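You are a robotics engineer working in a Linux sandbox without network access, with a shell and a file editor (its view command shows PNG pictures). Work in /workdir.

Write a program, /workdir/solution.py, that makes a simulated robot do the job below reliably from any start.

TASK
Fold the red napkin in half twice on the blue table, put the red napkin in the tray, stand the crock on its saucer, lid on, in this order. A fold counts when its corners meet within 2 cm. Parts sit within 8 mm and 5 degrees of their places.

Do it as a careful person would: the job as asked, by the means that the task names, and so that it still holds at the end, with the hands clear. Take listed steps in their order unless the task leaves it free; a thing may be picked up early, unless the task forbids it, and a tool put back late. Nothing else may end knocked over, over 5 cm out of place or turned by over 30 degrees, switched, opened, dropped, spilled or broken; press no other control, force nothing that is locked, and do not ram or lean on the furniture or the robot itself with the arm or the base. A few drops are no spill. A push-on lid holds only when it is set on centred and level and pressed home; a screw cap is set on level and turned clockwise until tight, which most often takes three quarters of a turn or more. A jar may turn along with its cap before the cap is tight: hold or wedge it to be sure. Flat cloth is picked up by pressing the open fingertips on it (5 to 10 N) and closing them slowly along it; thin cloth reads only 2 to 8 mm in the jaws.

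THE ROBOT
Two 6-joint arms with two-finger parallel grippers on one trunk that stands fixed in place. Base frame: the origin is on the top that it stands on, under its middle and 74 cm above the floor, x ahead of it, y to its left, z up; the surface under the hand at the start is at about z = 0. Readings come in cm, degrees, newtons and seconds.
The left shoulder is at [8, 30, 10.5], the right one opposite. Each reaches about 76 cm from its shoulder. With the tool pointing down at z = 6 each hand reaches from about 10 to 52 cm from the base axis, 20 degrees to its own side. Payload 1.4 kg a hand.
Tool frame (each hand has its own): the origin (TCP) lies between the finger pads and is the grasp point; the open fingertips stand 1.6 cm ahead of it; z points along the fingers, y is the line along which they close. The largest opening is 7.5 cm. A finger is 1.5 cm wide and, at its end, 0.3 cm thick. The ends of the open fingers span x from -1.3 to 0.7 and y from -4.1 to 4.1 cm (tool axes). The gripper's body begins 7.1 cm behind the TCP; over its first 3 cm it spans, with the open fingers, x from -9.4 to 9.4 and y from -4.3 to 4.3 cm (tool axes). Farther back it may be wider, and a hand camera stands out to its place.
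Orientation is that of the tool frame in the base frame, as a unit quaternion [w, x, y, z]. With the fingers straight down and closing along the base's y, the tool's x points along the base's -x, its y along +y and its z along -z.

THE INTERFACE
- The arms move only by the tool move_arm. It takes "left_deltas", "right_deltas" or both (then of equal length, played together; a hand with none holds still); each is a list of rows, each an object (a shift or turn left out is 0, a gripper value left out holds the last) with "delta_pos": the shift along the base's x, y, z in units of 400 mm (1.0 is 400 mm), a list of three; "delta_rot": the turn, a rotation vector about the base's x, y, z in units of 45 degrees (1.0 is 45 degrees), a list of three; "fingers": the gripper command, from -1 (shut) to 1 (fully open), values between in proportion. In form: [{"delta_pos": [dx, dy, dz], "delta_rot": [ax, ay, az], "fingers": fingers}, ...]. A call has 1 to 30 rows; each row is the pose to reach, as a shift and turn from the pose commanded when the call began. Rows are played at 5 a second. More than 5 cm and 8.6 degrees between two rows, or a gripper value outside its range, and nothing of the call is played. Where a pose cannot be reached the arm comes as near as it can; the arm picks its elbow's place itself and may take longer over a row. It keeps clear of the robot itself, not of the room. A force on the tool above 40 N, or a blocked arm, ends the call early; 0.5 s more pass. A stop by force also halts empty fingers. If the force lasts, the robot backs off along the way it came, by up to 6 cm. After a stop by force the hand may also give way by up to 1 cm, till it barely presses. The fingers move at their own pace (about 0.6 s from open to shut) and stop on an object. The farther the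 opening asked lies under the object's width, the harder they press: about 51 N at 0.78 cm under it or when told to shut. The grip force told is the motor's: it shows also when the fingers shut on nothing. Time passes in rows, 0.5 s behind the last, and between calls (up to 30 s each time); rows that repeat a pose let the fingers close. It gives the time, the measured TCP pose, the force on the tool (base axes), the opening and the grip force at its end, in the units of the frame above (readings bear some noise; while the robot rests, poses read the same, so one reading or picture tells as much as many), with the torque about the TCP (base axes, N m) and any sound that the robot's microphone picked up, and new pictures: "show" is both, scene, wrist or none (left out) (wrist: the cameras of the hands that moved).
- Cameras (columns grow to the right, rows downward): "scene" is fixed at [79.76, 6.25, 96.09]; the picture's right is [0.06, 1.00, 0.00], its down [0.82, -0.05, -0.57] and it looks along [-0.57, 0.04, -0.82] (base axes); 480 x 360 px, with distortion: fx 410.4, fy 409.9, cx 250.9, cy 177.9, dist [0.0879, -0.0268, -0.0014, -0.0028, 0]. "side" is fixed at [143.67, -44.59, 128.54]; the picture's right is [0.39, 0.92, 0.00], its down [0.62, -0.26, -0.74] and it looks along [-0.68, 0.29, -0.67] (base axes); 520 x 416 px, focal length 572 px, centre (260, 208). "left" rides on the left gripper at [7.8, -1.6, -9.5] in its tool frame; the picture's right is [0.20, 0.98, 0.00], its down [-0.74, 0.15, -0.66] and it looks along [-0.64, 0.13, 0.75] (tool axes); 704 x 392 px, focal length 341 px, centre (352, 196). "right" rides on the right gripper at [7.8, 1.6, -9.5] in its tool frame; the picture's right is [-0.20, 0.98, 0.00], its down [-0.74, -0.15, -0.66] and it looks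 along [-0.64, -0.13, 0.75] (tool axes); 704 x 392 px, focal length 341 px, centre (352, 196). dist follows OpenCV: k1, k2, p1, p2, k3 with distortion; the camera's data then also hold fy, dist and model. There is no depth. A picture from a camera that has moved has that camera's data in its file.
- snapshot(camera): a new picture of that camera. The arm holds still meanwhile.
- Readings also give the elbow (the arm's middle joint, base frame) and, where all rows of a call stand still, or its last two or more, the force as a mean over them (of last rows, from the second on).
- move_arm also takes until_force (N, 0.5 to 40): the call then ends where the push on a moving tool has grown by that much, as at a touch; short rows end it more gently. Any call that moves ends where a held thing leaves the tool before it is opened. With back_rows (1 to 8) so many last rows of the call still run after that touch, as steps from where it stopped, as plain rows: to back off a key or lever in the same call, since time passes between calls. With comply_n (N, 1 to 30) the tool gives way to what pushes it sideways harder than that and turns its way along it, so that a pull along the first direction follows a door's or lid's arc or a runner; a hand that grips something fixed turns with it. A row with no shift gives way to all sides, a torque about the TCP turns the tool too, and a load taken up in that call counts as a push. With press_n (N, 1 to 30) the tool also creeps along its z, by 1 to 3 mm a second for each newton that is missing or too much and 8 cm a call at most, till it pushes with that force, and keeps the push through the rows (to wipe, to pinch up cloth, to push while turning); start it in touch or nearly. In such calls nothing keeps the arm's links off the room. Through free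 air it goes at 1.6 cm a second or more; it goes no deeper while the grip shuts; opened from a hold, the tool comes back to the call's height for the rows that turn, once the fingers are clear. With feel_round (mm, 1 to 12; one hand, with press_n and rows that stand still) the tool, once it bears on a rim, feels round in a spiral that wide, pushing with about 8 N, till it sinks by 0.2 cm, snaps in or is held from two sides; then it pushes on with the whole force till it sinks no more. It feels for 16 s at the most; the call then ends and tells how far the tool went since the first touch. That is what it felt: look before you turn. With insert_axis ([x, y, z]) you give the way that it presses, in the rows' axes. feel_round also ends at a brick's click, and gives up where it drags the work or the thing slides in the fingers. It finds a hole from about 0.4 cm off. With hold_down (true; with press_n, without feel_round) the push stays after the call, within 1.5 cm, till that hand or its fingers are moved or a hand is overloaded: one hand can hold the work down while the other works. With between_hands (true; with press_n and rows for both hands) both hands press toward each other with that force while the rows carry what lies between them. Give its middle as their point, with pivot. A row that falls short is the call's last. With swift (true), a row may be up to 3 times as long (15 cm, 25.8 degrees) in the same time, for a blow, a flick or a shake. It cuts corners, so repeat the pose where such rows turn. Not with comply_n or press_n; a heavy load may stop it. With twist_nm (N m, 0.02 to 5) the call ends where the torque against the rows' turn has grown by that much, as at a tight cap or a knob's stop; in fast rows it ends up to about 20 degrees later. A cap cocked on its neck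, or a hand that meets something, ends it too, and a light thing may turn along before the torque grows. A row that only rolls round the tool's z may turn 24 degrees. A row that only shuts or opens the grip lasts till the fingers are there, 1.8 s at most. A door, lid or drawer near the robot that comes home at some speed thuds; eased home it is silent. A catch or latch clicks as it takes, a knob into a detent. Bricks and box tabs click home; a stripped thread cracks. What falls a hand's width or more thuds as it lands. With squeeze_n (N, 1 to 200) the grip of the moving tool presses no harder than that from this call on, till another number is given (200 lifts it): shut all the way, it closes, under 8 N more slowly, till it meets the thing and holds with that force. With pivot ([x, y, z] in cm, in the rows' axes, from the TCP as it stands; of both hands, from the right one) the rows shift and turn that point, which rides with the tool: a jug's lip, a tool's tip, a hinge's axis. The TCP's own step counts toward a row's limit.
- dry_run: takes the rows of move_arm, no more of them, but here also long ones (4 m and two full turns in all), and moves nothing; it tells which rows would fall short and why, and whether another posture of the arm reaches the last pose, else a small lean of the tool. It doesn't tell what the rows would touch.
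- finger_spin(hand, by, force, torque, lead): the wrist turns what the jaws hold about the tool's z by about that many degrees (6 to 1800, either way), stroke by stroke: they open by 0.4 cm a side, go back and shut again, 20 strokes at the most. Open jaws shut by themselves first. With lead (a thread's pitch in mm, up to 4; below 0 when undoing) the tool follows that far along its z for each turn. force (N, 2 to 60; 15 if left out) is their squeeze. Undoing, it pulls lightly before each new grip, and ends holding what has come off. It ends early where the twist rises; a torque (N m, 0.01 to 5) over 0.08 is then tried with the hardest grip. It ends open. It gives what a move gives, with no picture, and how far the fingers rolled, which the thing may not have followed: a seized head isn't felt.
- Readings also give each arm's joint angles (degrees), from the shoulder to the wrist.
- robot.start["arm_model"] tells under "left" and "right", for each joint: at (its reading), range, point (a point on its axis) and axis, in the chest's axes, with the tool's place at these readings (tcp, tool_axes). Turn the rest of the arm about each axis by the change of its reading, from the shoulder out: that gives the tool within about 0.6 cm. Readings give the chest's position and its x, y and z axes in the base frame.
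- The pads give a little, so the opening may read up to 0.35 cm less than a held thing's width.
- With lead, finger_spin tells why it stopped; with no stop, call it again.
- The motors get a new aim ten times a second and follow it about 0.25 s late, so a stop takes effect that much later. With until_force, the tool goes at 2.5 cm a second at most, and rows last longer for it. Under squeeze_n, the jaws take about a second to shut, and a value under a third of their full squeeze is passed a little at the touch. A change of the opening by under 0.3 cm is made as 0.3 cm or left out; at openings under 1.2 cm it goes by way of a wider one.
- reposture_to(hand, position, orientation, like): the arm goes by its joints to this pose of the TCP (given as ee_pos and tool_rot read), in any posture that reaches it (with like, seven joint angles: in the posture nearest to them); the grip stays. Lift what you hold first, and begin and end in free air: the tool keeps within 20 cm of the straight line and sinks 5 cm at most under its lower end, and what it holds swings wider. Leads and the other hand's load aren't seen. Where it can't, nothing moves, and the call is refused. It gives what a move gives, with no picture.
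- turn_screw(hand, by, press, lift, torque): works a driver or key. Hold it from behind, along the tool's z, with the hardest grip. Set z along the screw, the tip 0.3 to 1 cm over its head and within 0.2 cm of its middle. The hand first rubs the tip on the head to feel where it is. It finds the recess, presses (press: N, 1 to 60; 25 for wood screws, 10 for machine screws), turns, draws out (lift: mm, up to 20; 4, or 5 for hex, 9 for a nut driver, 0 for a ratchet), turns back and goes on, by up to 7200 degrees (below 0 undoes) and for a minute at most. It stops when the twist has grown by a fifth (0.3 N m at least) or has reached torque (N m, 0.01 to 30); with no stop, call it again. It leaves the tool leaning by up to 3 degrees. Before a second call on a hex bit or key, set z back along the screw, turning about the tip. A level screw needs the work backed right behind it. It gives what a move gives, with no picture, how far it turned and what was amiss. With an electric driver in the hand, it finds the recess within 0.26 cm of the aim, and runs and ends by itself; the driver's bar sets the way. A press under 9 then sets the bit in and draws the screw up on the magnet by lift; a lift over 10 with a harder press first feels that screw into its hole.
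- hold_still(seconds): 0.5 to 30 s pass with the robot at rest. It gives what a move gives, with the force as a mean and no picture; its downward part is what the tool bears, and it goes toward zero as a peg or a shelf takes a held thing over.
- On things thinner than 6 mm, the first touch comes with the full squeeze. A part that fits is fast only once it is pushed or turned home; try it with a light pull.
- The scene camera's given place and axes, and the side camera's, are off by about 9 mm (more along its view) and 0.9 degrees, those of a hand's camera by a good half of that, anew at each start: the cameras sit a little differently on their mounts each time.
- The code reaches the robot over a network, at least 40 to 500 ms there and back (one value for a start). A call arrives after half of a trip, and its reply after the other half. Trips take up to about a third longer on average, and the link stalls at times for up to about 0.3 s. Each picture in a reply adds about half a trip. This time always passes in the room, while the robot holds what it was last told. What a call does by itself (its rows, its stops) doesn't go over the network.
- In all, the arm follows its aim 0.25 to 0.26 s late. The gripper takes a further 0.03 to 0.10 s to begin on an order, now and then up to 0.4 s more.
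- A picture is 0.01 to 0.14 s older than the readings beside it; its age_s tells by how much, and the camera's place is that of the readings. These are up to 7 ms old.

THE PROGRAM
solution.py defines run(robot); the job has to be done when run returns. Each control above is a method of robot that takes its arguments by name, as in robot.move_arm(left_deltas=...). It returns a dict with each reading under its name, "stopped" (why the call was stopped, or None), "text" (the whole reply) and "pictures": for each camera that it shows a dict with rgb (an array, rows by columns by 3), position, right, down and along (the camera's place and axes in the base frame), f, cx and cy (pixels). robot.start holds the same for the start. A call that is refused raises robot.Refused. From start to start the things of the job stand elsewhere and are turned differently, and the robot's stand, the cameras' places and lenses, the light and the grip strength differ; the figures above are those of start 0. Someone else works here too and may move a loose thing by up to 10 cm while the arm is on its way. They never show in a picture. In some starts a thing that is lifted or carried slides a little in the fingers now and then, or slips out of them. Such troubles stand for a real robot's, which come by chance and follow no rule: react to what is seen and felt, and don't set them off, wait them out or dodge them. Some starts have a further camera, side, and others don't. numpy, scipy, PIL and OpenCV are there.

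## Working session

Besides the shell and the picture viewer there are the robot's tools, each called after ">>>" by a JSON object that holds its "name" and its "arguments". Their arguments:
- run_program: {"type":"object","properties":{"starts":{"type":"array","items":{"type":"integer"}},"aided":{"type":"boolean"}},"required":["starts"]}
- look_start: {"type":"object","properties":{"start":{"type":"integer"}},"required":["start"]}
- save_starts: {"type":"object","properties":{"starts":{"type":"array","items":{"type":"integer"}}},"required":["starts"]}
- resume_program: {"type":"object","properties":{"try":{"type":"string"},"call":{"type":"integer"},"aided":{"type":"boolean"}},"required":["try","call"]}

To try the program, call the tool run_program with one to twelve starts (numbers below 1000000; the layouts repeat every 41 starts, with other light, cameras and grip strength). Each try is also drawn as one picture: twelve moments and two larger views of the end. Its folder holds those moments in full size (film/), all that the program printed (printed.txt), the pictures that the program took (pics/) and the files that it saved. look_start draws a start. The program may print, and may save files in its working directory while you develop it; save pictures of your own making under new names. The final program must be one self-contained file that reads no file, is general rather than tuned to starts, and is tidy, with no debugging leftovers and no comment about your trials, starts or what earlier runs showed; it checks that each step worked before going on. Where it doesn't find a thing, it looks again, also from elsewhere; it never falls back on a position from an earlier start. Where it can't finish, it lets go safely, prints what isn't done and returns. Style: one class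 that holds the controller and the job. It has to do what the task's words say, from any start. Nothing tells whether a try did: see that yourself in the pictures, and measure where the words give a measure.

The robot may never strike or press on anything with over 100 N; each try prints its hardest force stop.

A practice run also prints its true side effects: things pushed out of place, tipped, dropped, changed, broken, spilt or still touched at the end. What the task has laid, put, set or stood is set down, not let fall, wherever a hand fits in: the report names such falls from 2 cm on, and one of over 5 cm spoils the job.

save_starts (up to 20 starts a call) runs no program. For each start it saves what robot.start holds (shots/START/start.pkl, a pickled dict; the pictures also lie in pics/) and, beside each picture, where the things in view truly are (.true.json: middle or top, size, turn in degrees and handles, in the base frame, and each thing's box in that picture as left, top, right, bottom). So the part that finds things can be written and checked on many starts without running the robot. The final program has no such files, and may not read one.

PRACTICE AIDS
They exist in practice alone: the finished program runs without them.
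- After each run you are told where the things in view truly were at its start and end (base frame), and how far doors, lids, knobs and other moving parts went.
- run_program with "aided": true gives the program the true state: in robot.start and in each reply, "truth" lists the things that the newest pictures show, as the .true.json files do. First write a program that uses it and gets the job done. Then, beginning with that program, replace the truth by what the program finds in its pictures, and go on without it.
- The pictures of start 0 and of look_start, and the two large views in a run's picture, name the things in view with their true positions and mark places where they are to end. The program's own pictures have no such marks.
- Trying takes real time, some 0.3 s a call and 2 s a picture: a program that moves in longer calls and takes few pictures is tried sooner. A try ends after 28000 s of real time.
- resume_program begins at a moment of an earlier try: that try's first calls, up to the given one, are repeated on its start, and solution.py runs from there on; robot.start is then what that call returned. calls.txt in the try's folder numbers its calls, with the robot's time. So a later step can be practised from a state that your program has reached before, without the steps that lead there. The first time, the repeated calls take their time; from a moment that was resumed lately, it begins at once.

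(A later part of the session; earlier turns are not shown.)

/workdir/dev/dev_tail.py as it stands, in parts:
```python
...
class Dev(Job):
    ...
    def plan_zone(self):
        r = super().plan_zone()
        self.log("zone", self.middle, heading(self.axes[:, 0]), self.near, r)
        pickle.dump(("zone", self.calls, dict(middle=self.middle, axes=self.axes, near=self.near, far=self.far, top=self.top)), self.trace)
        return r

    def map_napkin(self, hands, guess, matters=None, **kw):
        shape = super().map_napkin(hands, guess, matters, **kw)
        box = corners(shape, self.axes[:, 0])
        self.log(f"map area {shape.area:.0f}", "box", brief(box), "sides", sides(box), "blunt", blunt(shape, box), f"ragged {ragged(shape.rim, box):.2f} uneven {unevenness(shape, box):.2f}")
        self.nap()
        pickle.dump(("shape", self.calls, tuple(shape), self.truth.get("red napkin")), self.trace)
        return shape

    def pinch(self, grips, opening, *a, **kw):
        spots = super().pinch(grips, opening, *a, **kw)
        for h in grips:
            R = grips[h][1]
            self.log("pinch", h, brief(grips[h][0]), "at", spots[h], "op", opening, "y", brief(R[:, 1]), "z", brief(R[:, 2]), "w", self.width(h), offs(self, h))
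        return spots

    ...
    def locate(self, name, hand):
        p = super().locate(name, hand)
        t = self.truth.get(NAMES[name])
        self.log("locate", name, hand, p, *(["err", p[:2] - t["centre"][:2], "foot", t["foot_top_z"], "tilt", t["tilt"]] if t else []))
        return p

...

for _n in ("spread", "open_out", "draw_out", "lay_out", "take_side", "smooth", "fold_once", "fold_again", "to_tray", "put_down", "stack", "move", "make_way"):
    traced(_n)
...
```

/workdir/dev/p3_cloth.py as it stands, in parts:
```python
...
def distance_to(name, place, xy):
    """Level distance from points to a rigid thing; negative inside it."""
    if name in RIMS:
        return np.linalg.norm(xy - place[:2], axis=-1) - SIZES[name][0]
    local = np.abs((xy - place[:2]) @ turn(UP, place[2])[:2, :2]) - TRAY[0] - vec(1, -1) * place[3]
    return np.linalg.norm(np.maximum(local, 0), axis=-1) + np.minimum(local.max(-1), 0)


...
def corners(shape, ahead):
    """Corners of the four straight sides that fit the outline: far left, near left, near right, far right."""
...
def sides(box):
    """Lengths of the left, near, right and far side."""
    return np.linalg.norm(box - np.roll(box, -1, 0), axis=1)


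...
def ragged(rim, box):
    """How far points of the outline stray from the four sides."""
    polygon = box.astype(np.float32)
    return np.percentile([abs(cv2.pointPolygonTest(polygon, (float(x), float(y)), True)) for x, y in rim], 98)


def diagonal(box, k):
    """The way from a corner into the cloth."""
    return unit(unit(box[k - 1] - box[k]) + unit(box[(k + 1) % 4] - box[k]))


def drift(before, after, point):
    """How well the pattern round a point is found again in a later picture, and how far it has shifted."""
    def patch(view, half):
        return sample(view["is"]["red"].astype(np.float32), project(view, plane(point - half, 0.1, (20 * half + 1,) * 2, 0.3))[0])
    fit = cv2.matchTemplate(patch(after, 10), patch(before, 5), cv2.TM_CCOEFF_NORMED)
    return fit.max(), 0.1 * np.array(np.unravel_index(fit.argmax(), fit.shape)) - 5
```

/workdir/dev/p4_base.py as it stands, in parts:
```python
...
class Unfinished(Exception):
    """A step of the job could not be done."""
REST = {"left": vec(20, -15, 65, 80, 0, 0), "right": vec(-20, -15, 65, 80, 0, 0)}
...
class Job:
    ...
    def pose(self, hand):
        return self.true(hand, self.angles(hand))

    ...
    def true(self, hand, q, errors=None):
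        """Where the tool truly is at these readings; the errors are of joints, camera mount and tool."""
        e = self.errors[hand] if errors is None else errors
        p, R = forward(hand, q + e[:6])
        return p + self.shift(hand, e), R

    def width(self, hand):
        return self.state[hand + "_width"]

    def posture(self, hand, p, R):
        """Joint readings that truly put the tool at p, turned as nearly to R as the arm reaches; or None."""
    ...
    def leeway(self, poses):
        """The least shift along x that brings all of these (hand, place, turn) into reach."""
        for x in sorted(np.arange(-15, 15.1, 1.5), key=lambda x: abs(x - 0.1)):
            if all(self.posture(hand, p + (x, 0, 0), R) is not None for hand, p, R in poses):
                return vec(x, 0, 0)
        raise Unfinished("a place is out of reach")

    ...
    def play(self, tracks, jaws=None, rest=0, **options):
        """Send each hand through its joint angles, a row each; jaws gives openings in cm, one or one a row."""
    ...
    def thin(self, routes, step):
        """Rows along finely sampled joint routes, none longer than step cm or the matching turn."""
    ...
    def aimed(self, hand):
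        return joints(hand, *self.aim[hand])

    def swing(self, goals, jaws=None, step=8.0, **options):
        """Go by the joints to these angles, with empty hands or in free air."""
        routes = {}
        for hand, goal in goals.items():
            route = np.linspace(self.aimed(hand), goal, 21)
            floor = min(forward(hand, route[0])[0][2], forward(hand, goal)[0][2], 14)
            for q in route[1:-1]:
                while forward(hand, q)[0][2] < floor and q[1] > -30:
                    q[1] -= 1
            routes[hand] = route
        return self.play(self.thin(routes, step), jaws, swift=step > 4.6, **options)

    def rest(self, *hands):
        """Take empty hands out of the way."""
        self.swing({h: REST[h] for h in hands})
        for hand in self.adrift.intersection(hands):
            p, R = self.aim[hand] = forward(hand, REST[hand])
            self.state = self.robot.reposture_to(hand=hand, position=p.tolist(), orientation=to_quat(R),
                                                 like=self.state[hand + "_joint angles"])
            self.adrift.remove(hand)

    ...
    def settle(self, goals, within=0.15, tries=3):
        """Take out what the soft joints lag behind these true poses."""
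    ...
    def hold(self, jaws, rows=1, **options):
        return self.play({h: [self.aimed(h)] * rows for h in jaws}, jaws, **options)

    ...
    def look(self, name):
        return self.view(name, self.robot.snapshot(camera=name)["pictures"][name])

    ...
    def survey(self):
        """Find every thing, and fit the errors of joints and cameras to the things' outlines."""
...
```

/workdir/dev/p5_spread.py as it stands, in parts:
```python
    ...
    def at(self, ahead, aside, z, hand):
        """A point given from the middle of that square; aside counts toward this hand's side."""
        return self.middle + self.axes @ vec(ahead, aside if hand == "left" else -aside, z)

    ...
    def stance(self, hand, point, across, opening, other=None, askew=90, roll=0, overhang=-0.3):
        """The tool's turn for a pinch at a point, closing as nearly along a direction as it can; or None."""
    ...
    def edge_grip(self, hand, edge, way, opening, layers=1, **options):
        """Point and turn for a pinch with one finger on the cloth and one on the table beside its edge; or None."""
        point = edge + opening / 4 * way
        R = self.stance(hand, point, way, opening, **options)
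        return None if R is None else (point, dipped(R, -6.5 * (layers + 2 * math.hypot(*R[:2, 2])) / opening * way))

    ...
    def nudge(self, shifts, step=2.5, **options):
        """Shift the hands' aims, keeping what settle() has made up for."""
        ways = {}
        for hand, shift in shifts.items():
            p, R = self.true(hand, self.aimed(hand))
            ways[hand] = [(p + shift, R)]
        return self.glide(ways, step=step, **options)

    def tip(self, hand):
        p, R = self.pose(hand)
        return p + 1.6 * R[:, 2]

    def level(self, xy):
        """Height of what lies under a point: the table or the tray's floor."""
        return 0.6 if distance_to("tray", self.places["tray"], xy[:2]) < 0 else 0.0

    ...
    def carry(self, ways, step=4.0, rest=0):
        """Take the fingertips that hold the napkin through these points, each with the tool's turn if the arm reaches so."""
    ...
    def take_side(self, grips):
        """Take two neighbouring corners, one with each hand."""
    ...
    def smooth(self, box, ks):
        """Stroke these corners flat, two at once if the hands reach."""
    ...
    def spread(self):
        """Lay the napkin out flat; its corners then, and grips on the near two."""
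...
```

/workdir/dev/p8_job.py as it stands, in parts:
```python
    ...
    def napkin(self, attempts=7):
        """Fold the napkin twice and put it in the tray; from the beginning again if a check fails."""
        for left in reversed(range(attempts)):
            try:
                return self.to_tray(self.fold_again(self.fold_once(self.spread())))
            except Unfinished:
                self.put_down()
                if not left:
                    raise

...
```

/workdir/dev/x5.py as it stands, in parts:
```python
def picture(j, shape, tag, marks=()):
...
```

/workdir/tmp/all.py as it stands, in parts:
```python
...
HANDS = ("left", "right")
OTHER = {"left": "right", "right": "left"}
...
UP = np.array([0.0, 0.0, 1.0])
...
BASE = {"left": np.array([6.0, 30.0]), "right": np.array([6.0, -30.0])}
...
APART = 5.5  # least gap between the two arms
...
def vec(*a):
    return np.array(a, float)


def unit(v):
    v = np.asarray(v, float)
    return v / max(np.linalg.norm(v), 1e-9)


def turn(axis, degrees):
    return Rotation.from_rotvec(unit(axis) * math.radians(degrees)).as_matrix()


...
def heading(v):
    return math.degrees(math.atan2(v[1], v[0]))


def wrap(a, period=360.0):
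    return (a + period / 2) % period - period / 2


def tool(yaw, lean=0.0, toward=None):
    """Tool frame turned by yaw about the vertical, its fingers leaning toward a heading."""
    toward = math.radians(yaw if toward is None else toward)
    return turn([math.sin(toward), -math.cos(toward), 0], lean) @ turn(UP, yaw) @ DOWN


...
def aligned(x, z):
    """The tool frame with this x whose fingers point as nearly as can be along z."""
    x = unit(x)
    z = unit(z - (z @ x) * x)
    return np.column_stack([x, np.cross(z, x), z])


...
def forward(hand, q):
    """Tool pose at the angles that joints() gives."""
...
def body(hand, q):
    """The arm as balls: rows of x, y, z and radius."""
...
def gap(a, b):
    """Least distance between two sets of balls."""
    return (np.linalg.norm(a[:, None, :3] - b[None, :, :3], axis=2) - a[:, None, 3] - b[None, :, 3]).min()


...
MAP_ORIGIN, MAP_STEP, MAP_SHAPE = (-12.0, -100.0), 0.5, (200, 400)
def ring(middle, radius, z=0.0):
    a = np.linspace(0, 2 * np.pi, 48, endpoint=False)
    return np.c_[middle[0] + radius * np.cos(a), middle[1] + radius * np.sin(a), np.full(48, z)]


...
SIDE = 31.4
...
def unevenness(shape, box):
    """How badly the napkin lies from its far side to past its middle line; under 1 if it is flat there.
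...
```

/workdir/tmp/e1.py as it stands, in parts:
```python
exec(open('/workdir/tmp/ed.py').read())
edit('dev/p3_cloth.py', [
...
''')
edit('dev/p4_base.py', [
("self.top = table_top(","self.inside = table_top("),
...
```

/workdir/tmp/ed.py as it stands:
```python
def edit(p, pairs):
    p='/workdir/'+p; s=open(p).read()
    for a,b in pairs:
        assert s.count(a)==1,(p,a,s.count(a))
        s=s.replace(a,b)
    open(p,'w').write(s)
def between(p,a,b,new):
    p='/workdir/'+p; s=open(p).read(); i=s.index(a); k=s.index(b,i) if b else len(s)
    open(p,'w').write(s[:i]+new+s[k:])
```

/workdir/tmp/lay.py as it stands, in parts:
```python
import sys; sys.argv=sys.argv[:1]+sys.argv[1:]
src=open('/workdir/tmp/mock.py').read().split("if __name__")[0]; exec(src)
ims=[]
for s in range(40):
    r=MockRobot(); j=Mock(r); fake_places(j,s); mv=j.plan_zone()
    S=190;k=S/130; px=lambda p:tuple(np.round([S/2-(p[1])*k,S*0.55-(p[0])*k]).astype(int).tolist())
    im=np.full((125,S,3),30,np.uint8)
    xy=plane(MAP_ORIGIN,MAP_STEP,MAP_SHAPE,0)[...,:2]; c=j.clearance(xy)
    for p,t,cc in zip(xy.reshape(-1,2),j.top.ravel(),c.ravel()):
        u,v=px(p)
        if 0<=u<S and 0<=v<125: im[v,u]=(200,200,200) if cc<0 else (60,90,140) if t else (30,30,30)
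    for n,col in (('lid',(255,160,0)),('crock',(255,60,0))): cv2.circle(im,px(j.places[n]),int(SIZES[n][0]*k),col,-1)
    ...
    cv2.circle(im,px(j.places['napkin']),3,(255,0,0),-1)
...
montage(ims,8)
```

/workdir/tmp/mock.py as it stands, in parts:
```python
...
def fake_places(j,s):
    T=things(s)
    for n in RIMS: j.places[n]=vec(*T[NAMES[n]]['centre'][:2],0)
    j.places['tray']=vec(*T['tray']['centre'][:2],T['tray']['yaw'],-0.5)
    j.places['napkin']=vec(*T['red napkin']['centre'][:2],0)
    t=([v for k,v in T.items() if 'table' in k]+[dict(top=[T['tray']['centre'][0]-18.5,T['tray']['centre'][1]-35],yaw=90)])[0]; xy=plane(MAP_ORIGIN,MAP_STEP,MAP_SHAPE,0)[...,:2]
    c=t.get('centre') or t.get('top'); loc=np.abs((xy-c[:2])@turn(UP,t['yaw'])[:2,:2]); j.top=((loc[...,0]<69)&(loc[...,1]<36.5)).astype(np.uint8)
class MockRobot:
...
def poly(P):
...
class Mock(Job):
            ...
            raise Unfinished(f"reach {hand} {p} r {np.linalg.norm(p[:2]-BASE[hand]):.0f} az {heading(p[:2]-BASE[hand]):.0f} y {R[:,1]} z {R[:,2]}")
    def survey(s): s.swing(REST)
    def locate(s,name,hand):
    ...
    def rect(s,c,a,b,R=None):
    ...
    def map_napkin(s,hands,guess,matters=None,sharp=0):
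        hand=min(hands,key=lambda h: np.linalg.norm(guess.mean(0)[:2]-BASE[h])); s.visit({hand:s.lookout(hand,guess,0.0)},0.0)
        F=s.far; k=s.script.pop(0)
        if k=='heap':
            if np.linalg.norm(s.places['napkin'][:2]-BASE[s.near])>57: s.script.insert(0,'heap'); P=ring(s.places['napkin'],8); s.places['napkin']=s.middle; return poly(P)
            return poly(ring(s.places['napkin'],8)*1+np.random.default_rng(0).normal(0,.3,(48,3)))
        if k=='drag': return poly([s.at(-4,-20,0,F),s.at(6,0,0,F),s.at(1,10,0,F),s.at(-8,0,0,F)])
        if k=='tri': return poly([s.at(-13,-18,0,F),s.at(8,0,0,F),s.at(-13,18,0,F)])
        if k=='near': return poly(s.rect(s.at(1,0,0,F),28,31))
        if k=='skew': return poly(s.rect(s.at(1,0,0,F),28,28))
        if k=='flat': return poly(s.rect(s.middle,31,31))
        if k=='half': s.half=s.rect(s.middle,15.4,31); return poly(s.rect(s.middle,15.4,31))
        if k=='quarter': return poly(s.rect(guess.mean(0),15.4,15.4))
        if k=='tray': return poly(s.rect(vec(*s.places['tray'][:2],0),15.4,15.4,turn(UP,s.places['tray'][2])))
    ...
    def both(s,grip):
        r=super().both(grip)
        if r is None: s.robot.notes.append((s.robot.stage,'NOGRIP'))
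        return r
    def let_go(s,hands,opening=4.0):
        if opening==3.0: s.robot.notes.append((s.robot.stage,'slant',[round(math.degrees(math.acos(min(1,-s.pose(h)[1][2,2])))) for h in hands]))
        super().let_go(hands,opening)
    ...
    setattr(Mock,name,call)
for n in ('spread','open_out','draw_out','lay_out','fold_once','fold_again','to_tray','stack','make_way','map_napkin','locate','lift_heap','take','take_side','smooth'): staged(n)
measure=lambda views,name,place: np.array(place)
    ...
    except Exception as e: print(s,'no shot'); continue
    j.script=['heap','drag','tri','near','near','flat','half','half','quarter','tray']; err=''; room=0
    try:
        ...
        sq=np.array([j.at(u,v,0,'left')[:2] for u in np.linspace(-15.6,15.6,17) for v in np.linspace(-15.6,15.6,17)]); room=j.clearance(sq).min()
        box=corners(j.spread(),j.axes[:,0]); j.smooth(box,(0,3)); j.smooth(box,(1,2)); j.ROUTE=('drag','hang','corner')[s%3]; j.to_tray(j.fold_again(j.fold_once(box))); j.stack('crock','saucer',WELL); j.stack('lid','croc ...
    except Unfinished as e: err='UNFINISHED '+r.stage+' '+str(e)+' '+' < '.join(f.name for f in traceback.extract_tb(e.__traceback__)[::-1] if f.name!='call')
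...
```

```bash
cd /workdir; cat > dev/p6_fold.py <<'E'

    # ------------------------------------------------------------ folding

    SLANT, ROUTE, PATH, HEIGHT, WIPE, BIAS = 30, "drag", 0, 1.0, 0, 0.0

    def drawn(self, before, ends):
        """Where two corners have got to since a picture of the scene; None if they are not seen."""
        after = self.look("scene")
        found = [drift(before, after, p) for p in ends]
        fit, shift = max(found, key=lambda f: f[0])
        return None if fit < 0.8 else ends + [s if f > 0.8 and np.linalg.norm(s - shift) < 1.5 else shift for f, s in found]

    def carry_over(self, hands, before, ends, way, insets, slant):
        """Carry the pinched side along a way to the other, whose corners were at these ends in an earlier picture."""
        def goals(now):
            along = unit(now[0] - now[1])
            ahead = unit(way - (way @ along) * along)
            return {h: now.mean(0) + ((start[h] - middle) @ along) * along - inset[h] * ahead for h in hands}

        def poses(hand, goal, stops):
            half = np.linalg.norm(goal - start[hand]) / 2
            return [(vec(*(start[hand] + s * (goal - start[hand])), max(z * half, self.HEIGHT)),
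                     aligned(turn(axis, slope) @ first[hand], turn(axis, s * slant) @ -UP)) for s, z, slope in stops]
        now = self.drawn(before, ends)
        if now is None:
            raise Unfinished("the napkin has left its place")
        start, axis = {h: self.tip(h)[:2] for h in hands}, np.cross(UP, vec(*way, 0))
        middle = np.mean(list(start.values()), axis=0)
        first = {h: unit(self.pose(h)[1][:, 0] * (1, 1, 0)) for h in hands}
        inset = {h: np.clip(SIDE - (now.mean(0) - start[h]) @ way, *insets) + self.BIAS for h in hands}
        arc = (((0.2, 0.53, 60), (0.45, 0.9, 90), (0.7, 0.73, 110), (0.9, 0.37, 150), (1, 0, 180)),
               ((0.2, 0.45, 60), (0.5, 0.9, 90), (0.75, 0.52, 120), (0.9, 0.25, 155), (1, 0, 180)))[self.PATH]
        self.carry({h: poses(h, goal, arc[:2]) for h, goal in goals(now).items()}, step=2.2)
        later = self.drawn(before, ends)
        ways = {h: poses(h, goal, arc[2:]) for h, goal in goals(now if later is None else later).items()}
        self.carry(ways, step=2.2)
        turns = {h: self.true(h, self.aimed(h))[1] for h in hands}
        self.settle({h: (ways[h][-1][0] - 1.6 * R[:, 2], R) for h, R in turns.items()}, tries=2)
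        self.release(hands, turns)

    def release(self, hands, turns):
        if self.WIPE:
            self.hold({h: 3.0 for h in hands})
            self.nudge({h: self.WIPE * unit(R[:, 1] * (1, 1, 0)) * np.sign(R[:, 1] @ (self.tip(h) - self.places["napkin"]))
                        for h, R in turns.items()}, step=1.0)
        self.let_go(hands, 3.0)

    def folded(self, middle, ahead, length, height):
        """The outline and the corners of the folded napkin."""
        shape = self.map_napkin(HANDS, ring(middle, 0.4 * length + 4, height), sharp=6.0)
        return shape, corners(shape, ahead)

    def check(self, shape, box, length):
        if np.abs(sides(box) - (SIDE / 2, length, SIDE / 2, length)).max() > 1.3 or ragged(shape.rim, box) > 1.0:
            raise Unfinished("the napkin's corners do not meet")

    def fold_once(self, box, grips):
        """Carry the near corners of the flat napkin over to the far ones; its corners then."""
        way = unit(box[0] + box[3] - box[1] - box[2])
        middle = box.mean(0) + SIDE / 4 * way
        self.rest(*HANDS)
        before = self.look("scene")
        self.take_side(grips)
        self.carry_over(HANDS, before, box[list(FAR)], way, (1.4, 3.6), self.SLANT)
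        self.smooth(self.folded(middle, way, SIDE, 0.6)[1], FAR)
        shape, box = self.folded(middle, way, SIDE, 0.6)
        self.check(shape, box, SIDE)
        return box

    def fold_again(self, box):
        """Carry one end of the doubled napkin over to the other; the corners then, the open one first."""
        ends = sorted((box[[0, 1]], box[[3, 2]]), key=lambda e: np.linalg.norm(e.mean(0) - self.places["tray"][:2]))
        for hand, (start, end) in ((h, e) for e in (ends, ends[::-1]) for h in (self.near, self.far)):
            way, rested = unit(end.mean(0) - start.mean(0)), REST[OTHER[hand]]
            grip = self.edge_grip(hand, start.mean(0), way, 6.0, 2, other=rested, askew=10)
            if grip and self.stance(hand, end.mean(0) - 4 * way, way, 3.0, rested, askew=10) is not None:
                break
        else:
            raise Unfinished("the doubled napkin is out of reach")
        self.rest(*HANDS)
        before = self.look("scene")
        self.pinch({hand: grip}, 6.0, within=0.15)
        if self.width(hand) <= 0.11:
            raise Unfinished("the doubled napkin could not be pinched")
        self.carry_over([hand], before, end, way, (2.5, 5.5), self.SLANT)
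        middle, opened = end.mean(0) - SIDE / 4 * way, lambda box: np.linalg.norm(box - end[0], axis=1).argmin()
        box = self.folded(middle, way, SIDE / 2, 1.0)[1]
        self.smooth(box, [opened(box)])
        shape, box = self.folded(middle, way, SIDE / 2, 1.0)
        self.check(shape, box, SIDE / 2)
        return np.roll(box, -opened(box), 0)

    def slanted(self, hand, end, way, lean):
        """The tool's turn with which to draw the held cloth along a way, its fingers leaning back by so much."""
        radial, roll = heading(end[:2] - BASE[hand]), heading(self.pose(hand)[1][:, 1]) - 90
        roll = wrap(roll - heading(self.tip(hand)[:2] - BASE[hand]))
        yaws = [wrap(heading(way) + side - radial) for side in (-90, 90)]
        return tool(radial + min(yaws, key=lambda y: abs(y - roll) + 1000 * (abs(y) > 108)), lean, heading(-way))

    def to_tray(self, box):
        """Take the folded napkin by its closed corner and lay it in the middle of the tray."""
        along = diagonal(box, 2)
        for hand in sorted(HANDS, key=lambda h: max(np.linalg.norm(p[:2] - BASE[h]) for p in (box[2], self.places["tray"]))):
            grip = self.edge_grip(hand, box[2], along, 6.0, 4, other=REST[OTHER[hand]], askew=20)
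            if grip:
                break
        else:
            raise Unfinished("the folded napkin is out of reach")
        self.rest(OTHER[hand])
        tray = self.locate("tray", hand)
        middle = vec(*tray[:2], self.level(tray))
        spot = self.pinch({hand: grip}, 6.0)[hand] * (1, 1, 0)
        if self.width(hand) <= 0.11:
            raise Unfinished("the folded napkin could not be pinched")
        wish = unit(BASE[hand] - tray[:2]) if self.ROUTE == "hang" else unit(middle - spot)[:2] - 0.5 * along
        way = max((turn(UP, tray[2] + 45 + 90 * k)[:, 0] for k in range(4)), key=lambda w: w[:2] @ wish)
        end, R = middle + 7.0 * way, self.pose(hand)[1]
        upright, slanted = (self.slanted(hand, end, way, lean) for lean in (0, 25))
        if self.ROUTE == "hang":
            hang = 19
            top = end - (hang + 1) * way
            self.carry({hand: [(spot + vec(*along, 0) * 4 + 14 * UP, R), (spot + vec(*along, 0) * 4 + (hang + 9) * UP, R)]}, step=3.0)
            self.carry({hand: [(top + (hang + 9) * UP, upright), (top + (hang + 1) * UP, upright)]}, step=3.0, rest=3)
            self.carry({hand: [(end + s * (top - end) + (1.8 + (hang - 1.8) * s ** 1.15) * UP, slanted) for s in (0.75, 0.5, 0.25, 0)]}, step=2.2)
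        else:
            via = end - min(16, 0.5 * np.linalg.norm(end - spot)) * way
            self.carry({hand: [(spot - 3 * vec(*along, 0) + 7.5 * UP, R), (via + 7 * UP, slanted),
                               (end - 6 * way + 5 * UP, slanted), (end + 1.8 * UP, slanted)]}, step=2.2)
        self.let_go([hand], 3.0)
        shape, box = self.folded(middle, turn(UP, tray[2])[:, 0], SIDE / 2, 1.6)
        if distance_to("tray", tray, shape.rim).max() > -0.6:
            raise Unfinished("the napkin did not get into the tray")
        self.check(shape, box, SIDE / 2)
        return box, way
E
cat > tmp/e2.py <<'E'
exec(open('/workdir/tmp/ed.py').read())
edit('dev/p4_base.py', [('''        self.swing({h: REST[h] for h in hands})
''','''        if any(np.abs(self.aimed(h) - REST[h]).max() > 0.1 for h in hands):
            self.swing({h: REST[h] for h in hands})
''')])
edit('dev/p8_job.py', [("self.fold_once(self.spread())","self.fold_once(*self.spread())")])
edit('dev/dev_tail.py', [(''' uneven {unevenness(shape, box):.2f}''',''),("top=self.top","inside=self.inside"),
('''("spread", "open_out", "draw_out", "lay_out", "take_side",''','''("spread", "open_out", "draw_out", "lay_out", "take_side", "drawn",''')])
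edit('tmp/mock.py', [
("j.top=((loc[...,0]<69)&(loc[...,1]<36.5)).astype(np.uint8)","j.top=((loc[...,0]<69.5)&(loc[...,1]<37)).astype(np.uint8); j.inside=cv2.distanceTransform(j.top, cv2.DIST_L2, 3) * MAP_STEP - 1"),
("    def survey(s)","    def drawn(s,before,ends): return ends\n    def survey(s)"),
("if k=='half': s.half=s.rect(s.middle,15.4,31); return poly(s.rect(s.middle,15.4,31))","if k=='half': return poly(s.rect(s.at(7,0,0,F),15.4,31))"),
("['heap','drag','tri','near','near','flat','half','half','quarter','tray']","['heap','drag','tri','near','near','messy','flat','half','half','quarter','quarter','tray']"),
("if k=='near': return poly(s.rect(s.at(1,0,0,F),28,31))","if k=='near': return poly(s.rect(s.at(-1,0,0,F),24,31))\n        if k=='messy': return poly(s.rect(s.at(-1,0,0,F),28,31))"),
("box=corners(j.spread(),j.axes[:,0]); j.smooth(box,(0,3)); j.smooth(box,(1,2)); j.ROUTE=('drag','hang','corner')[s%3]; j.to_tray(j.fold_again(j.fold_once(box)));",
 "box,grips=j.spread(); j.smooth(box,FAR); j.ROUTE=os.environ.get('R','hang'); j.to_tray(j.fold_again(j.fold_once(box,grips)));"),
("""            s.robot.notes.append((s.robot.stage,'NOGRIP'))""".strip(),"s.robot.notes.append((s.robot.stage,'NOGRIP'))"),
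("'take_side','smooth')","'take_side','smooth','carry_over')"),
("    def let_go(s,hands,opening=4.0):","""    def smooth(s,box,ks):
        s.n=0; super().smooth(box,ks)
        if s.n<len(ks): s.robot.notes.append((s.robot.stage,'NOSTROKE',len(ks)-s.n))
    def stroke(s,grips,ways): s.n+=len(grips); super().stroke(grips,ways)
    def let_go(s,hands,opening=4.0):"""),
("s.robot.notes.append((s.robot.stage,'slant',[round(math.degrees(math.acos(min(1,-s.pose(h)[1][2,2])))) for h in hands]))","s.robot.notes.append((s.robot.stage[:6]+str(len(hands)),'lean',[round(math.degrees(math.acos(min(1,-s.pose(h)[1][2,2])))) for h in hands]))"),
])
E
python3 tmp/e2.py; cat > tmp/mockall.sh <<'E'
cd /workdir; (python3 tmp/mock.py $(seq 0 2 38) > tmp/ma.txt 2>&1 & sleep 1; python3 tmp/mock.py $(seq 1 2 39) > tmp/mb.txt 2>&1; wait); sort -n tmp/ma.txt tmp/mb.txt | sed 's/ lean / /g; s/  */ /g; s/, /,/g; s/crock (.*;//' | cut -c1-250
E
time python3 tmp/mock.py 0 1
```

```text
0 [37.5 11.5] 0 l room 3.7 t 317 cpu 4  spread2 lean [1, 1]; carry_2 lean [17, 28]; carry_1 lean [24]; to_tra1 lean [26]; crock (right, -1, 0, 0, 0); lid (right, -1, 0, -60, -80);
1 [ 32.5 -27.5] 5 r room 3.6 t 318 cpu 4  open_out self left; spread2 lean [1, 1]; smooth gap 2.8; carry_2 lean [35, 15]; carry_1 lean [30]; to_tra1 lean [26]; crock (right, -1, 25, -40, -40); lid (right, -1, 35, -40, -20);
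real	0m7.888s
user	0m7.997s
sys	0m0.064s
```

```bash
cd /workdir; time bash tmp/mockall.sh
```

```text
0 [37.5 11.5] 0 l room 3.7 t 317 cpu 3 spread2 [1,1]; carry_2 [17,28]; carry_1 [24]; to_tra1 [26]; 
1 [ 32.5 -27.5] 5 r room 3.6 t 318 cpu 4 open_out self left; spread2 [1,1]; smooth gap 2.8; carry_2 [35,15]; carry_1 [30]; to_tra1 [26]; 
2 [32. 12.5] 0 l room 4.2 t 316 cpu 3 open_out self left; take_side gap 1.0; spread2 [9,1]; take_side self left; carry_2 [22,23]; carry_1 [21]; to_tra1 [26]; 
3 [33. 9.5] 0 l room 2.9 t 313 cpu 3 open_out self left; spread2 [1,1]; carry_2 [18,23]; carry_1 [21]; to_tra1 [26]; 
4 [33. 9.] -5 l room 1.8 t 313 cpu 3 take_side gap 0.8; spread2 [1,1]; carry_2 [17,24]; carry_1 [22]; to_tra1 [26]; 
5 [37. 13.5] 0 l room 4.1 t 317 cpu 4 spread2 [1,1]; carry_2 [16,29]; carry_1 [24]; to_tra1 [26]; 
6 [31. 30.] -5 l room 3.5 t 339 cpu 8 lid (left,-1,15,-40,-40); spread2 [1,5]; spread self right; carry_2 [15,32]; carry_1 [30]; to_tra1 [26]; 
7 [38. 16.5] 0 l room 0.9 t 194 cpu 3 UNFINISHED fold_again the doubled napkin is out of reach fold_again < <module> spread2 [1,1]; carry_2 [17,34];
8 [ 31.5 -27.5] 5 r room 3.6 t 322 cpu 4 lay_out self left; spread2 [1,1]; carry_2 [34,16]; carry_1 [30]; to_tra1 [26]; 
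9 [37.5 0. ] 0 l room 4.0 t 321 cpu 3 spread2 [1,1]; carry_2 [21,21]; carry_1 [32]; to_tra1 [26]; 
10 [ 33. -21.] 0 r room 3.4 t 316 cpu 3 spread2 [4,8]; carry_2 [32,13]; carry_1 [30]; to_tra1 [26]; 
11 [38. 0.] 0 l room 3.5 t 317 cpu 3 spread2 [1,1]; smooth gap 1.3; carry_2 [21,21]; carry_1 [33]; to_tra1 [26]; 
12 [37.5 12. ] 0 l room 0.1 t 318 cpu 3 spread2 [1,1]; carry_2 [16,28]; carry_1 [24]; to_tra1 [26]; 
13 [38.5 13.5] 0 l room 2.8 t 323 cpu 4 spread2 [1,1]; carry_2 [16,32]; carry_1 [25]; to_tra1 [26]; 
14 [32.5 21.5] 0 l room 3.8 t 341 cpu 6 lid (left,-1,0,0,0); spread2 [5,1]; smooth gap 2.9; carry_2 [13,33]; carry_1 [26]; to_tra1 [26]; 
15 [33.5 9. ] 0 l room 2.9 t 312 cpu 3 take_side gap 1.5; spread2 [1,1]; carry_2 [19,22]; carry_1 [21]; to_tra1 [26]; 
16 [30. -1.] 0 r room 3.2 t 321 cpu 3 spread2 [1,1]; carry_2 [21,21]; carry_1 [30]; to_tra1 [26]; 
17 [ 32.5 -15.5] 0 r room 3.9 t 376 cpu 6 
18 [ 35.5 -18.5] 0 r room 0.6 t 314 cpu 3 spread2 [1,1]; spread NOGRIP; carry_2 [33,16]; carry_1 [21]; to_tra1 [26]; 
19 [30.5 16. ] 0 l room 0.8 t 317 cpu 5 lay_out self left; open_out self left; spread2 [0,3]; spread NOGRIP; carry_2 [20,24]; carry_1 [29]; to_tra1 [26]; 
20 [29.5 29. ] -5 l room 1.6 t 170 cpu 5 UNFINISHED carry_over a place is out of reach leeway < carry < carry_over < fold_once < <module> lay_out self right; open_out self right; spread2 [1,1]; take_side self right; lay_out gap 3.0; spread gap 3.0; m
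21 [30. 1.] 0 l room 1.2 t 314 cpu 3 spread2 [1,1]; smooth gap 2.1; carry_2 [21,21]; carry_1 [30]; to_tra1 [26]; 
22 [33. 9.] 0 l room 3.3 t 312 cpu 3 open_out self left; take_side gap 1.6; spread2 [1,1]; carry_2 [19,22]; carry_1 [21]; to_tra1 [26]; 
23 [35. 11.] 0 l room 1.4 t 312 cpu 3 spread2 [1,1]; spread NOGRIP; carry_2 [17,14]; carry_1 [30]; to_tra1 [26]; 
24 [ 32.5 -21.5] 0 r room 3.9 t 317 cpu 4 spread2 [1,5]; carry_2 [32,13]; carry_1 [30]; to_tra1 [26]; 
25 [29. 7.5] 0 l room 2.7 t 319 cpu 4 open_out self left; spread2 [0,15]; carry_2 [22,21]; carry_1 [19]; to_tra1 [26]; 
26 [37. 3.5] 0 l room 3.8 t 320 cpu 3 spread2 [1,1]; smooth gap 1.3; carry_2 [19,22]; carry_1 [28]; to_tra1 [26]; 
27 [34. 9.5] 0 l room 2.4 t 314 cpu 3 take_side gap 1.5; spread2 [1,1]; carry_2 [18,23]; carry_1 [22]; to_tra1 [26]; 
28 [35.5 1. ] 0 l room 4.0 t 324 cpu 4 spread2 [1,1]; smooth gap 0.5; carry_2 [20,20]; carry_1 [28]; to_tra1 [26]; 
29 [33.5 -9. ] 0 r room 2.8 t 346 cpu 4 spread2 [1,1]; carry_2 [22,19]; carry_1 [30]; to_tra1 [26]; 
30 [36.5 0. ] 0 l room 4.0 t 322 cpu 4 spread2 [1,1]; carry_2 [20,20]; carry_1 [30]; to_tra1 [26]; 
31 [ 32. -27.] 5 r room 3.0 t 324 cpu 4 lay_out self left; open_out self left; spread2 [1,1]; carry_2 [34,15]; carry_1 [30]; to_tra1 [26]; 
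32 [ 38. -18.5] 0 r room 0.5 t 355 cpu 4 spread2 [1,1]; carry_2 [26,16]; carry_1 [25]; to_tra1 [26]; 
33 [33.5 10. ] 0 l room 2.4 t 317 cpu 4 take_side gap 1.4; spread2 [1,1]; carry_2 [18,23]; carry_1 [21]; to_tra1 [26]; 
34 [39.5 -4.5] 0 r room 1.9 t 315 cpu 4 spread2 [1,1]; carry_2 [25,17]; carry_1 [30]; to_tra1 [26]; 
35 [ 32.5 -21.5] 0 r room 3.8 t 317 cpu 4 spread2 [1,5]; carry_2 [32,13]; carry_1 [30]; to_tra1 [26]; 
36 [33.5 8.5] 0 l room 2.7 t 315 cpu 3 take_side gap 1.7; spread2 [1,1]; carry_2 [19,22]; carry_1 [21]; to_tra1 [26]; 
37 [36.5 18. ] -5 l room 3.4 t 314 cpu 4 spread2 [1,1]; smooth gap 1.5; carry_2 [16,31]; carry_1 [25]; to_tra1 [26]; 
38 [30. 33.5] 0 l room 3.6 t 316 cpu 6 spread2 [1,10]; carry_2 [14,43]; carry_1 [30]; to_tra1 [26]; 
39 [39. 5.] 0 l room 2.3 t 321 cpu 4 spread2 [1,1]; smooth gap 1.9; carry_2 [19,23]; carry_1 [29]; to_tra1 [26]; 
real	1m21.644s
user	2m36.629s
sys	0m0.357s
```

```bash
cd /workdir; V=1 python3 tmp/mock.py 4 28 11 20 17 2>&1 | cut -c1-420; sed -i 's/j.top.ravel()/j.top.ravel()/' tmp/lay.py; rm -f tmp/m.png; python3 tmp/lay.py
```

```text
take_side 2 11 0.8 (np.int64(9), np.int64(6)) [35.  7. 18.] [24. -3. 13.] [-24.   9.  89.  66. -20. -70.] [56.  8. 93. 66. -2.  7.]
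4 [33.  9.] -5 l room 1.8 t 313 cpu 4  take_side gap 0.8; spread2 lean [1, 1]; carry_2 lean [17, 24]; carry_1 lean [22]; to_tra1 lean [26]; crock (right, -1, 0, 20, 0); stack self right; lid (right, -1, 0, 0, 0);
smooth 3 8 0.5 (np.int64(10), np.int64(6)) [30.  2. 30.] [35. -9. 15.] [-44.  12.  54.  81.  -5. -29.] [ 41.  20.  76.  79.  -0. -49.]
28 [35.5  1. ] 0 l room 4.0 t 324 cpu 4  spread2 lean [1, 1]; smooth gap 0.5; carry_2 lean [20, 20]; carry_1 lean [28]; to_tra1 lean [26]; crock (right, -1, 0, 0, -20); lid (right, -1, 10, -40, -40);
smooth 3 9 1.3 (np.int64(7), np.int64(5)) [40.  7. 30.] [ 37. -11.  15.] [-48.  18.  52.  81.  22.  58.] [ 36.  21.  74.  78.   1. -54.]
11 [38.  0.] 0 l room 3.5 t 317 cpu 3  spread2 lean [1, 1]; smooth gap 1.3; carry_2 lean [21, 21]; carry_1 lean [33]; to_tra1 lean [26]; crock (right, -1, 0, 0, 0); lid (right, -1, 0, -40, -100);
lay_out 16 17 3.0 (np.int64(0), np.int64(9)) [17. 45.  3.] [15. 16.  3.] [ 50.  -6. 132.  53.   0.  10.] [ 74.  41.  71.  67.   0. 111.]
spread 0 1 3.0 (np.int64(0), np.int64(9)) [17. 45.  3.] [15. 16.  3.] [ 50.  -6. 132.  53.   0.  10.] [ 74.  41.  71.  67.   0. 111.]
spread 2 4 0.9 (np.int64(1), np.int64(9)) [17. 45. 10.] [15. 16. 10.] [ 50. -11. 120.  69.   0.  10.] [ 74.  40.  57.  82.   0. 111.]
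spread 0 1 0.9 (np.int64(1), np.int64(9)) [17. 45. 12.] [15. 16. 12.] [ 50. -11. 115.  74.   0.  10.] [ 74.  39.  54.  85.   0. 111.]
map_napkin 0 5 0.9 (np.int64(1), np.int64(9)) [22. 46. 18.] [15. 16. 12.] [ 42. -12. 102.  76.   0.   8.] [ 74.  39.  54.  85.   0. 111.]
smooth 0 8 2.9 (np.int64(1), np.int64(9)) [33. 40. 35.] [17. 16. 12.] [19. -9. 66. 80.  0.  8.] [71. 41. 51. 82. -0. 98.]
20 [29.5 29. ] -5 l room 1.6 t 170 cpu 5 UNFINISHED carry_over a place is out of reach leeway < carry < carry_over < fold_once < <module> lay_out self right; open_out self right; spread2 lean [1, 1]; take_side self right; lay_out gap 3.0; spread gap 3.0; map_napkin gap 0.9; smooth gap 2.9;
take_side 1 10 0.9 (np.int64(6), np.int64(9)) [23. -2. 13.] [ 33. -12.  20.] [-62.  15.  86.  64.   1.  -7.] [16. -1. 96. 69. 23. 74.]
17 [ 32.5 -15.5] 0 r room 3.9 t 376 cpu 7  crock (right, -1, 0, -60, -60); take_side gap 0.9; spread2 lean [1, 9]; take_side self right; carry_2 lean [26, 21]; carry_1 lean [30]; to_tra1 lean [26]; crock (right, -1, 20, 20, -40); lid (left, -1, 5, 0, 0);
```

View /workdir/tmp/m.png

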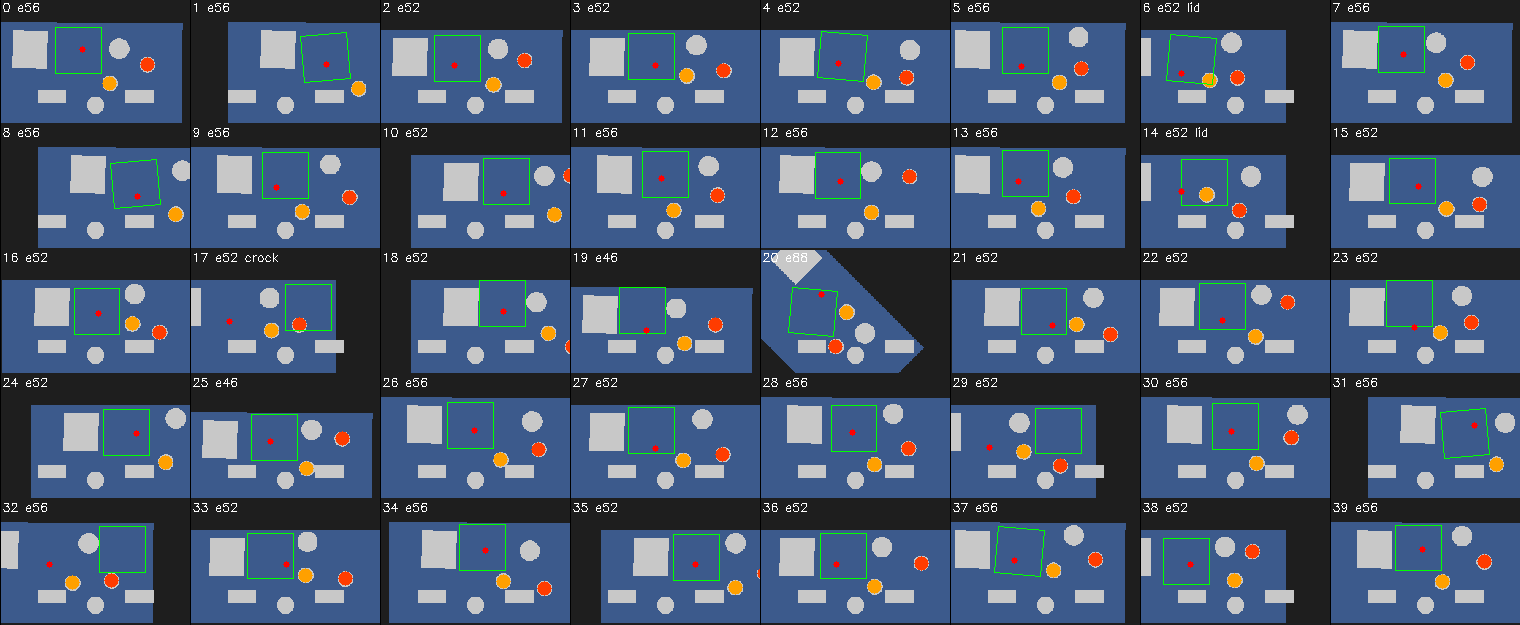

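```bash
cd /workdir; cat > tmp/e3.py <<'E'
exec(open('/workdir/tmp/ed.py').read())
between('dev/p4_base.py','    def swing(','    def rest(','''    def route(self, hand, goal):
        """Joint angles on the way to these, with the hand kept up."""
        route = np.linspace(self.aimed(hand), goal, 21)
        floor = min(forward(hand, route[0])[0][2], forward(hand, goal)[0][2], 14)
        for q in route[1:-1]:
            while forward(hand, q)[0][2] < floor and q[1] > -30:
                q[1] -= 1
        return route

    def swing(self, goals, jaws=None, step=8.0, **options):
        """Go by the joints to these angles, with empty hands; by way of their rest if the arms would come close."""
        left, right = (self.route(h, goals.get(h, self.aimed(h)))[2:-2:2] for h in HANDS)
        idle = [h for h in HANDS if h not in self.holding]
        if idle and min(gap(body("left", a), body("right", b)) for a, b in zip(left, right)) < APART - 1:
            self.play(self.thin({h: self.route(h, REST[h]) for h in idle}, step), swift=True)
        return self.play(self.thin({h: self.route(h, q) for h, q in goals.items()}, step), jaws, swift=step > 4.6, **options)

''')
between('dev/p6_fold.py','    def fold_again(','''        self.carry_over([hand]''','''    def end_grip(self, box):
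        """Hand, grip and opening for the middle of one end of the doubled napkin, and the corners of both ends."""
        ends = sorted((box[[0, 1]], box[[3, 2]]), key=lambda e: np.linalg.norm(e.mean(0) - self.places["tray"][:2]))
        for opening, beside in ((6.0, 1.5), (5.0, 0.6), (4.5, -0.3), (4.0, -1.2)):
            for hand, (start, end) in ((h, e) for e in (ends, ends[::-1]) for h in (self.near, self.far)):
                way, rested = unit(end.mean(0) - start.mean(0)), REST[OTHER[hand]]
                grip = self.edge_grip(hand, start.mean(0) + (opening / 4 - beside) * way, way, opening,
                                      2 if beside > 0 else 0, other=rested, askew=10)
                if grip and self.stance(hand, end.mean(0) - 4 * way, way, 3.0, rested, askew=10) is not None:
                    return hand, grip, opening, start, end
        raise Unfinished("the doubled napkin is out of reach")

    def fold_again(self, box):
        """Carry one end of the doubled napkin over to the other; the corners then, the open one first."""
        hand, grip, opening, start, end = self.end_grip(box)
        way = unit(end.mean(0) - start.mean(0))
        self.rest(*HANDS)
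        before = self.look("scene")
        self.pinch({hand: grip}, opening, within=0.15)
        if self.width(hand) <= 0.11:
            raise Unfinished("the doubled napkin could not be pinched")
''')
edit('tmp/mock.py',[("""    def smooth(s,box,ks):""","""    def leeway(s,poses):
        try: return super().leeway(poses)
        except Unfinished: raise Unfinished('leeway '+' '.join(f"{h} {p} x {R[:,0]} z {R[:,2]}" for h,p,R in poses if s.posture(h,p,R) is None))
    def smooth(s,box,ks):""")])
E
python3 tmp/e3.py; python3 tmp/mock.py 4 28 7 20 2>&1 | cut -c1-420
```

```text
4 [33.  9.] -5 l room 1.8 t 315 cpu 4  spread2 lean [1, 1]; carry_2 lean [17, 24]; carry_1 lean [22]; to_tra1 lean [26]; crock (right, -1, 0, 20, 0); stack self right; lid (right, -1, 0, 0, 0);
28 [35.5  1. ] 0 l room 4.0 t 327 cpu 4  spread2 lean [1, 1]; carry_2 lean [20, 20]; carry_1 lean [28]; to_tra1 lean [26]; crock (right, -1, 0, 0, -20); lid (right, -1, 10, -40, -40);
7 [38.  16.5] 0 l room 0.9 t 314 cpu 4  spread2 lean [1, 1]; carry_2 lean [17, 34]; carry_1 lean [24]; to_tra1 lean [26]; crock (right, -1, 0, -40, -40); lid (right, -1, 15, -40, -40);
20 [29.5 29. ] -5 l room 1.6 t 172 cpu 5 UNFINISHED carry_over leeway right [28.12 13.82 12.83] x [0.01 0.07 1.  ] z [-0.93  0.37 -0.02] leeway < carry < carry_over < fold_once < <module> lay_out self right; open_out self right; spread2 lean [1, 1]; take_side self right; lay_out gap 3.0; spread gap 3.0;
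```

```bash
cd /workdir; cat > tmp/e4.py <<'E'
exec(open('/workdir/tmp/ed.py').read())
edit('dev/p6_fold.py',[('''            half = np.linalg.norm(goal - start[hand]) / 2
            return [(vec(*(start[hand] + s * (goal - start[hand])), max(z * half, self.HEIGHT)),
                     aligned(turn(axis, slope) @ first[hand], turn(axis, s * slant) @ -UP)) for s, z, slope in stops]
''','''            """The tool's x turns over with the cloth, but is kept from standing steeply."""
            half, level = np.linalg.norm(goal - start[hand]) / 2, np.sign(first[hand] @ axis) * abs(first[hand][:2] @ way) ** 3 * axis
            return [(vec(*(start[hand] + s * (goal - start[hand])), max(z * half, self.HEIGHT)),
                     aligned(turn(axis, slope) @ first[hand] + math.sin(math.radians(slope)) * level, turn(axis, s * slant) @ -UP))
                    for s, z, slope in stops]
''')])
E
python3 tmp/e4.py; python3 tmp/mock.py 20 2>&1 | cut -c1-420; R=drag bash tmp/mockall.sh | cut -d' ' -f1,11- | sed 's/cpu [0-9]*//; s/spread2 \[[0-9,]*\];//; s/carry_2 \[[0-9,]*\];//; s/carry_1 \[[0-9,]*\];//; s/to_tra1 \[2[0-9,]*\];//; s/  */ /g' | tr '\n' '|'
```

```text
20 [29.5 29. ] -5 l room 1.6 t 320 cpu 7  lay_out self right; open_out self right; spread2 lean [1, 1]; take_side self right; lay_out gap 3.0; spread gap 3.0; carry_over ROW right 0.6 8.9; carry_2 lean [17, 10]; carry_1 lean [30]; to_tra1 lean [26]; crock (left, 1, 0, 60, 0); stack self left; lid (left, -1, 0, 20, 100);
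0 4 |1 open_out self left; |2 4 open_out self left; take_side self left; |3 4 open_out self left; |4 4 |5 4 |6 9 lid (left,-1,15,-40,-40); spread self right; |7 4 |8 lay_out self left; |9 |10 |11 4 |12 |13 4 |14 7 lid (left,-1,0,0,0); |15 |16 4 |17 |18 spread NOGRIP; |19 lay_out self left; open_out self left; spread NOGRIP; |20 lay_out self right; open_out self right; take_side self right; lay_out gap 3.0; spread gap 3.0; carry_over ROW right 0.6 8.9; to_tra1 [47]; |21 4 |22 4 open_out self left; |23 4 spread NOGRIP; |24 |25 4 open_out self left; |26 4 |27 4 |28 |29 |30 |31 lay_out self left; open_out self left; |32 |33 |34 4 |35 |36 4 |37 |38 7 |39 4 |
```

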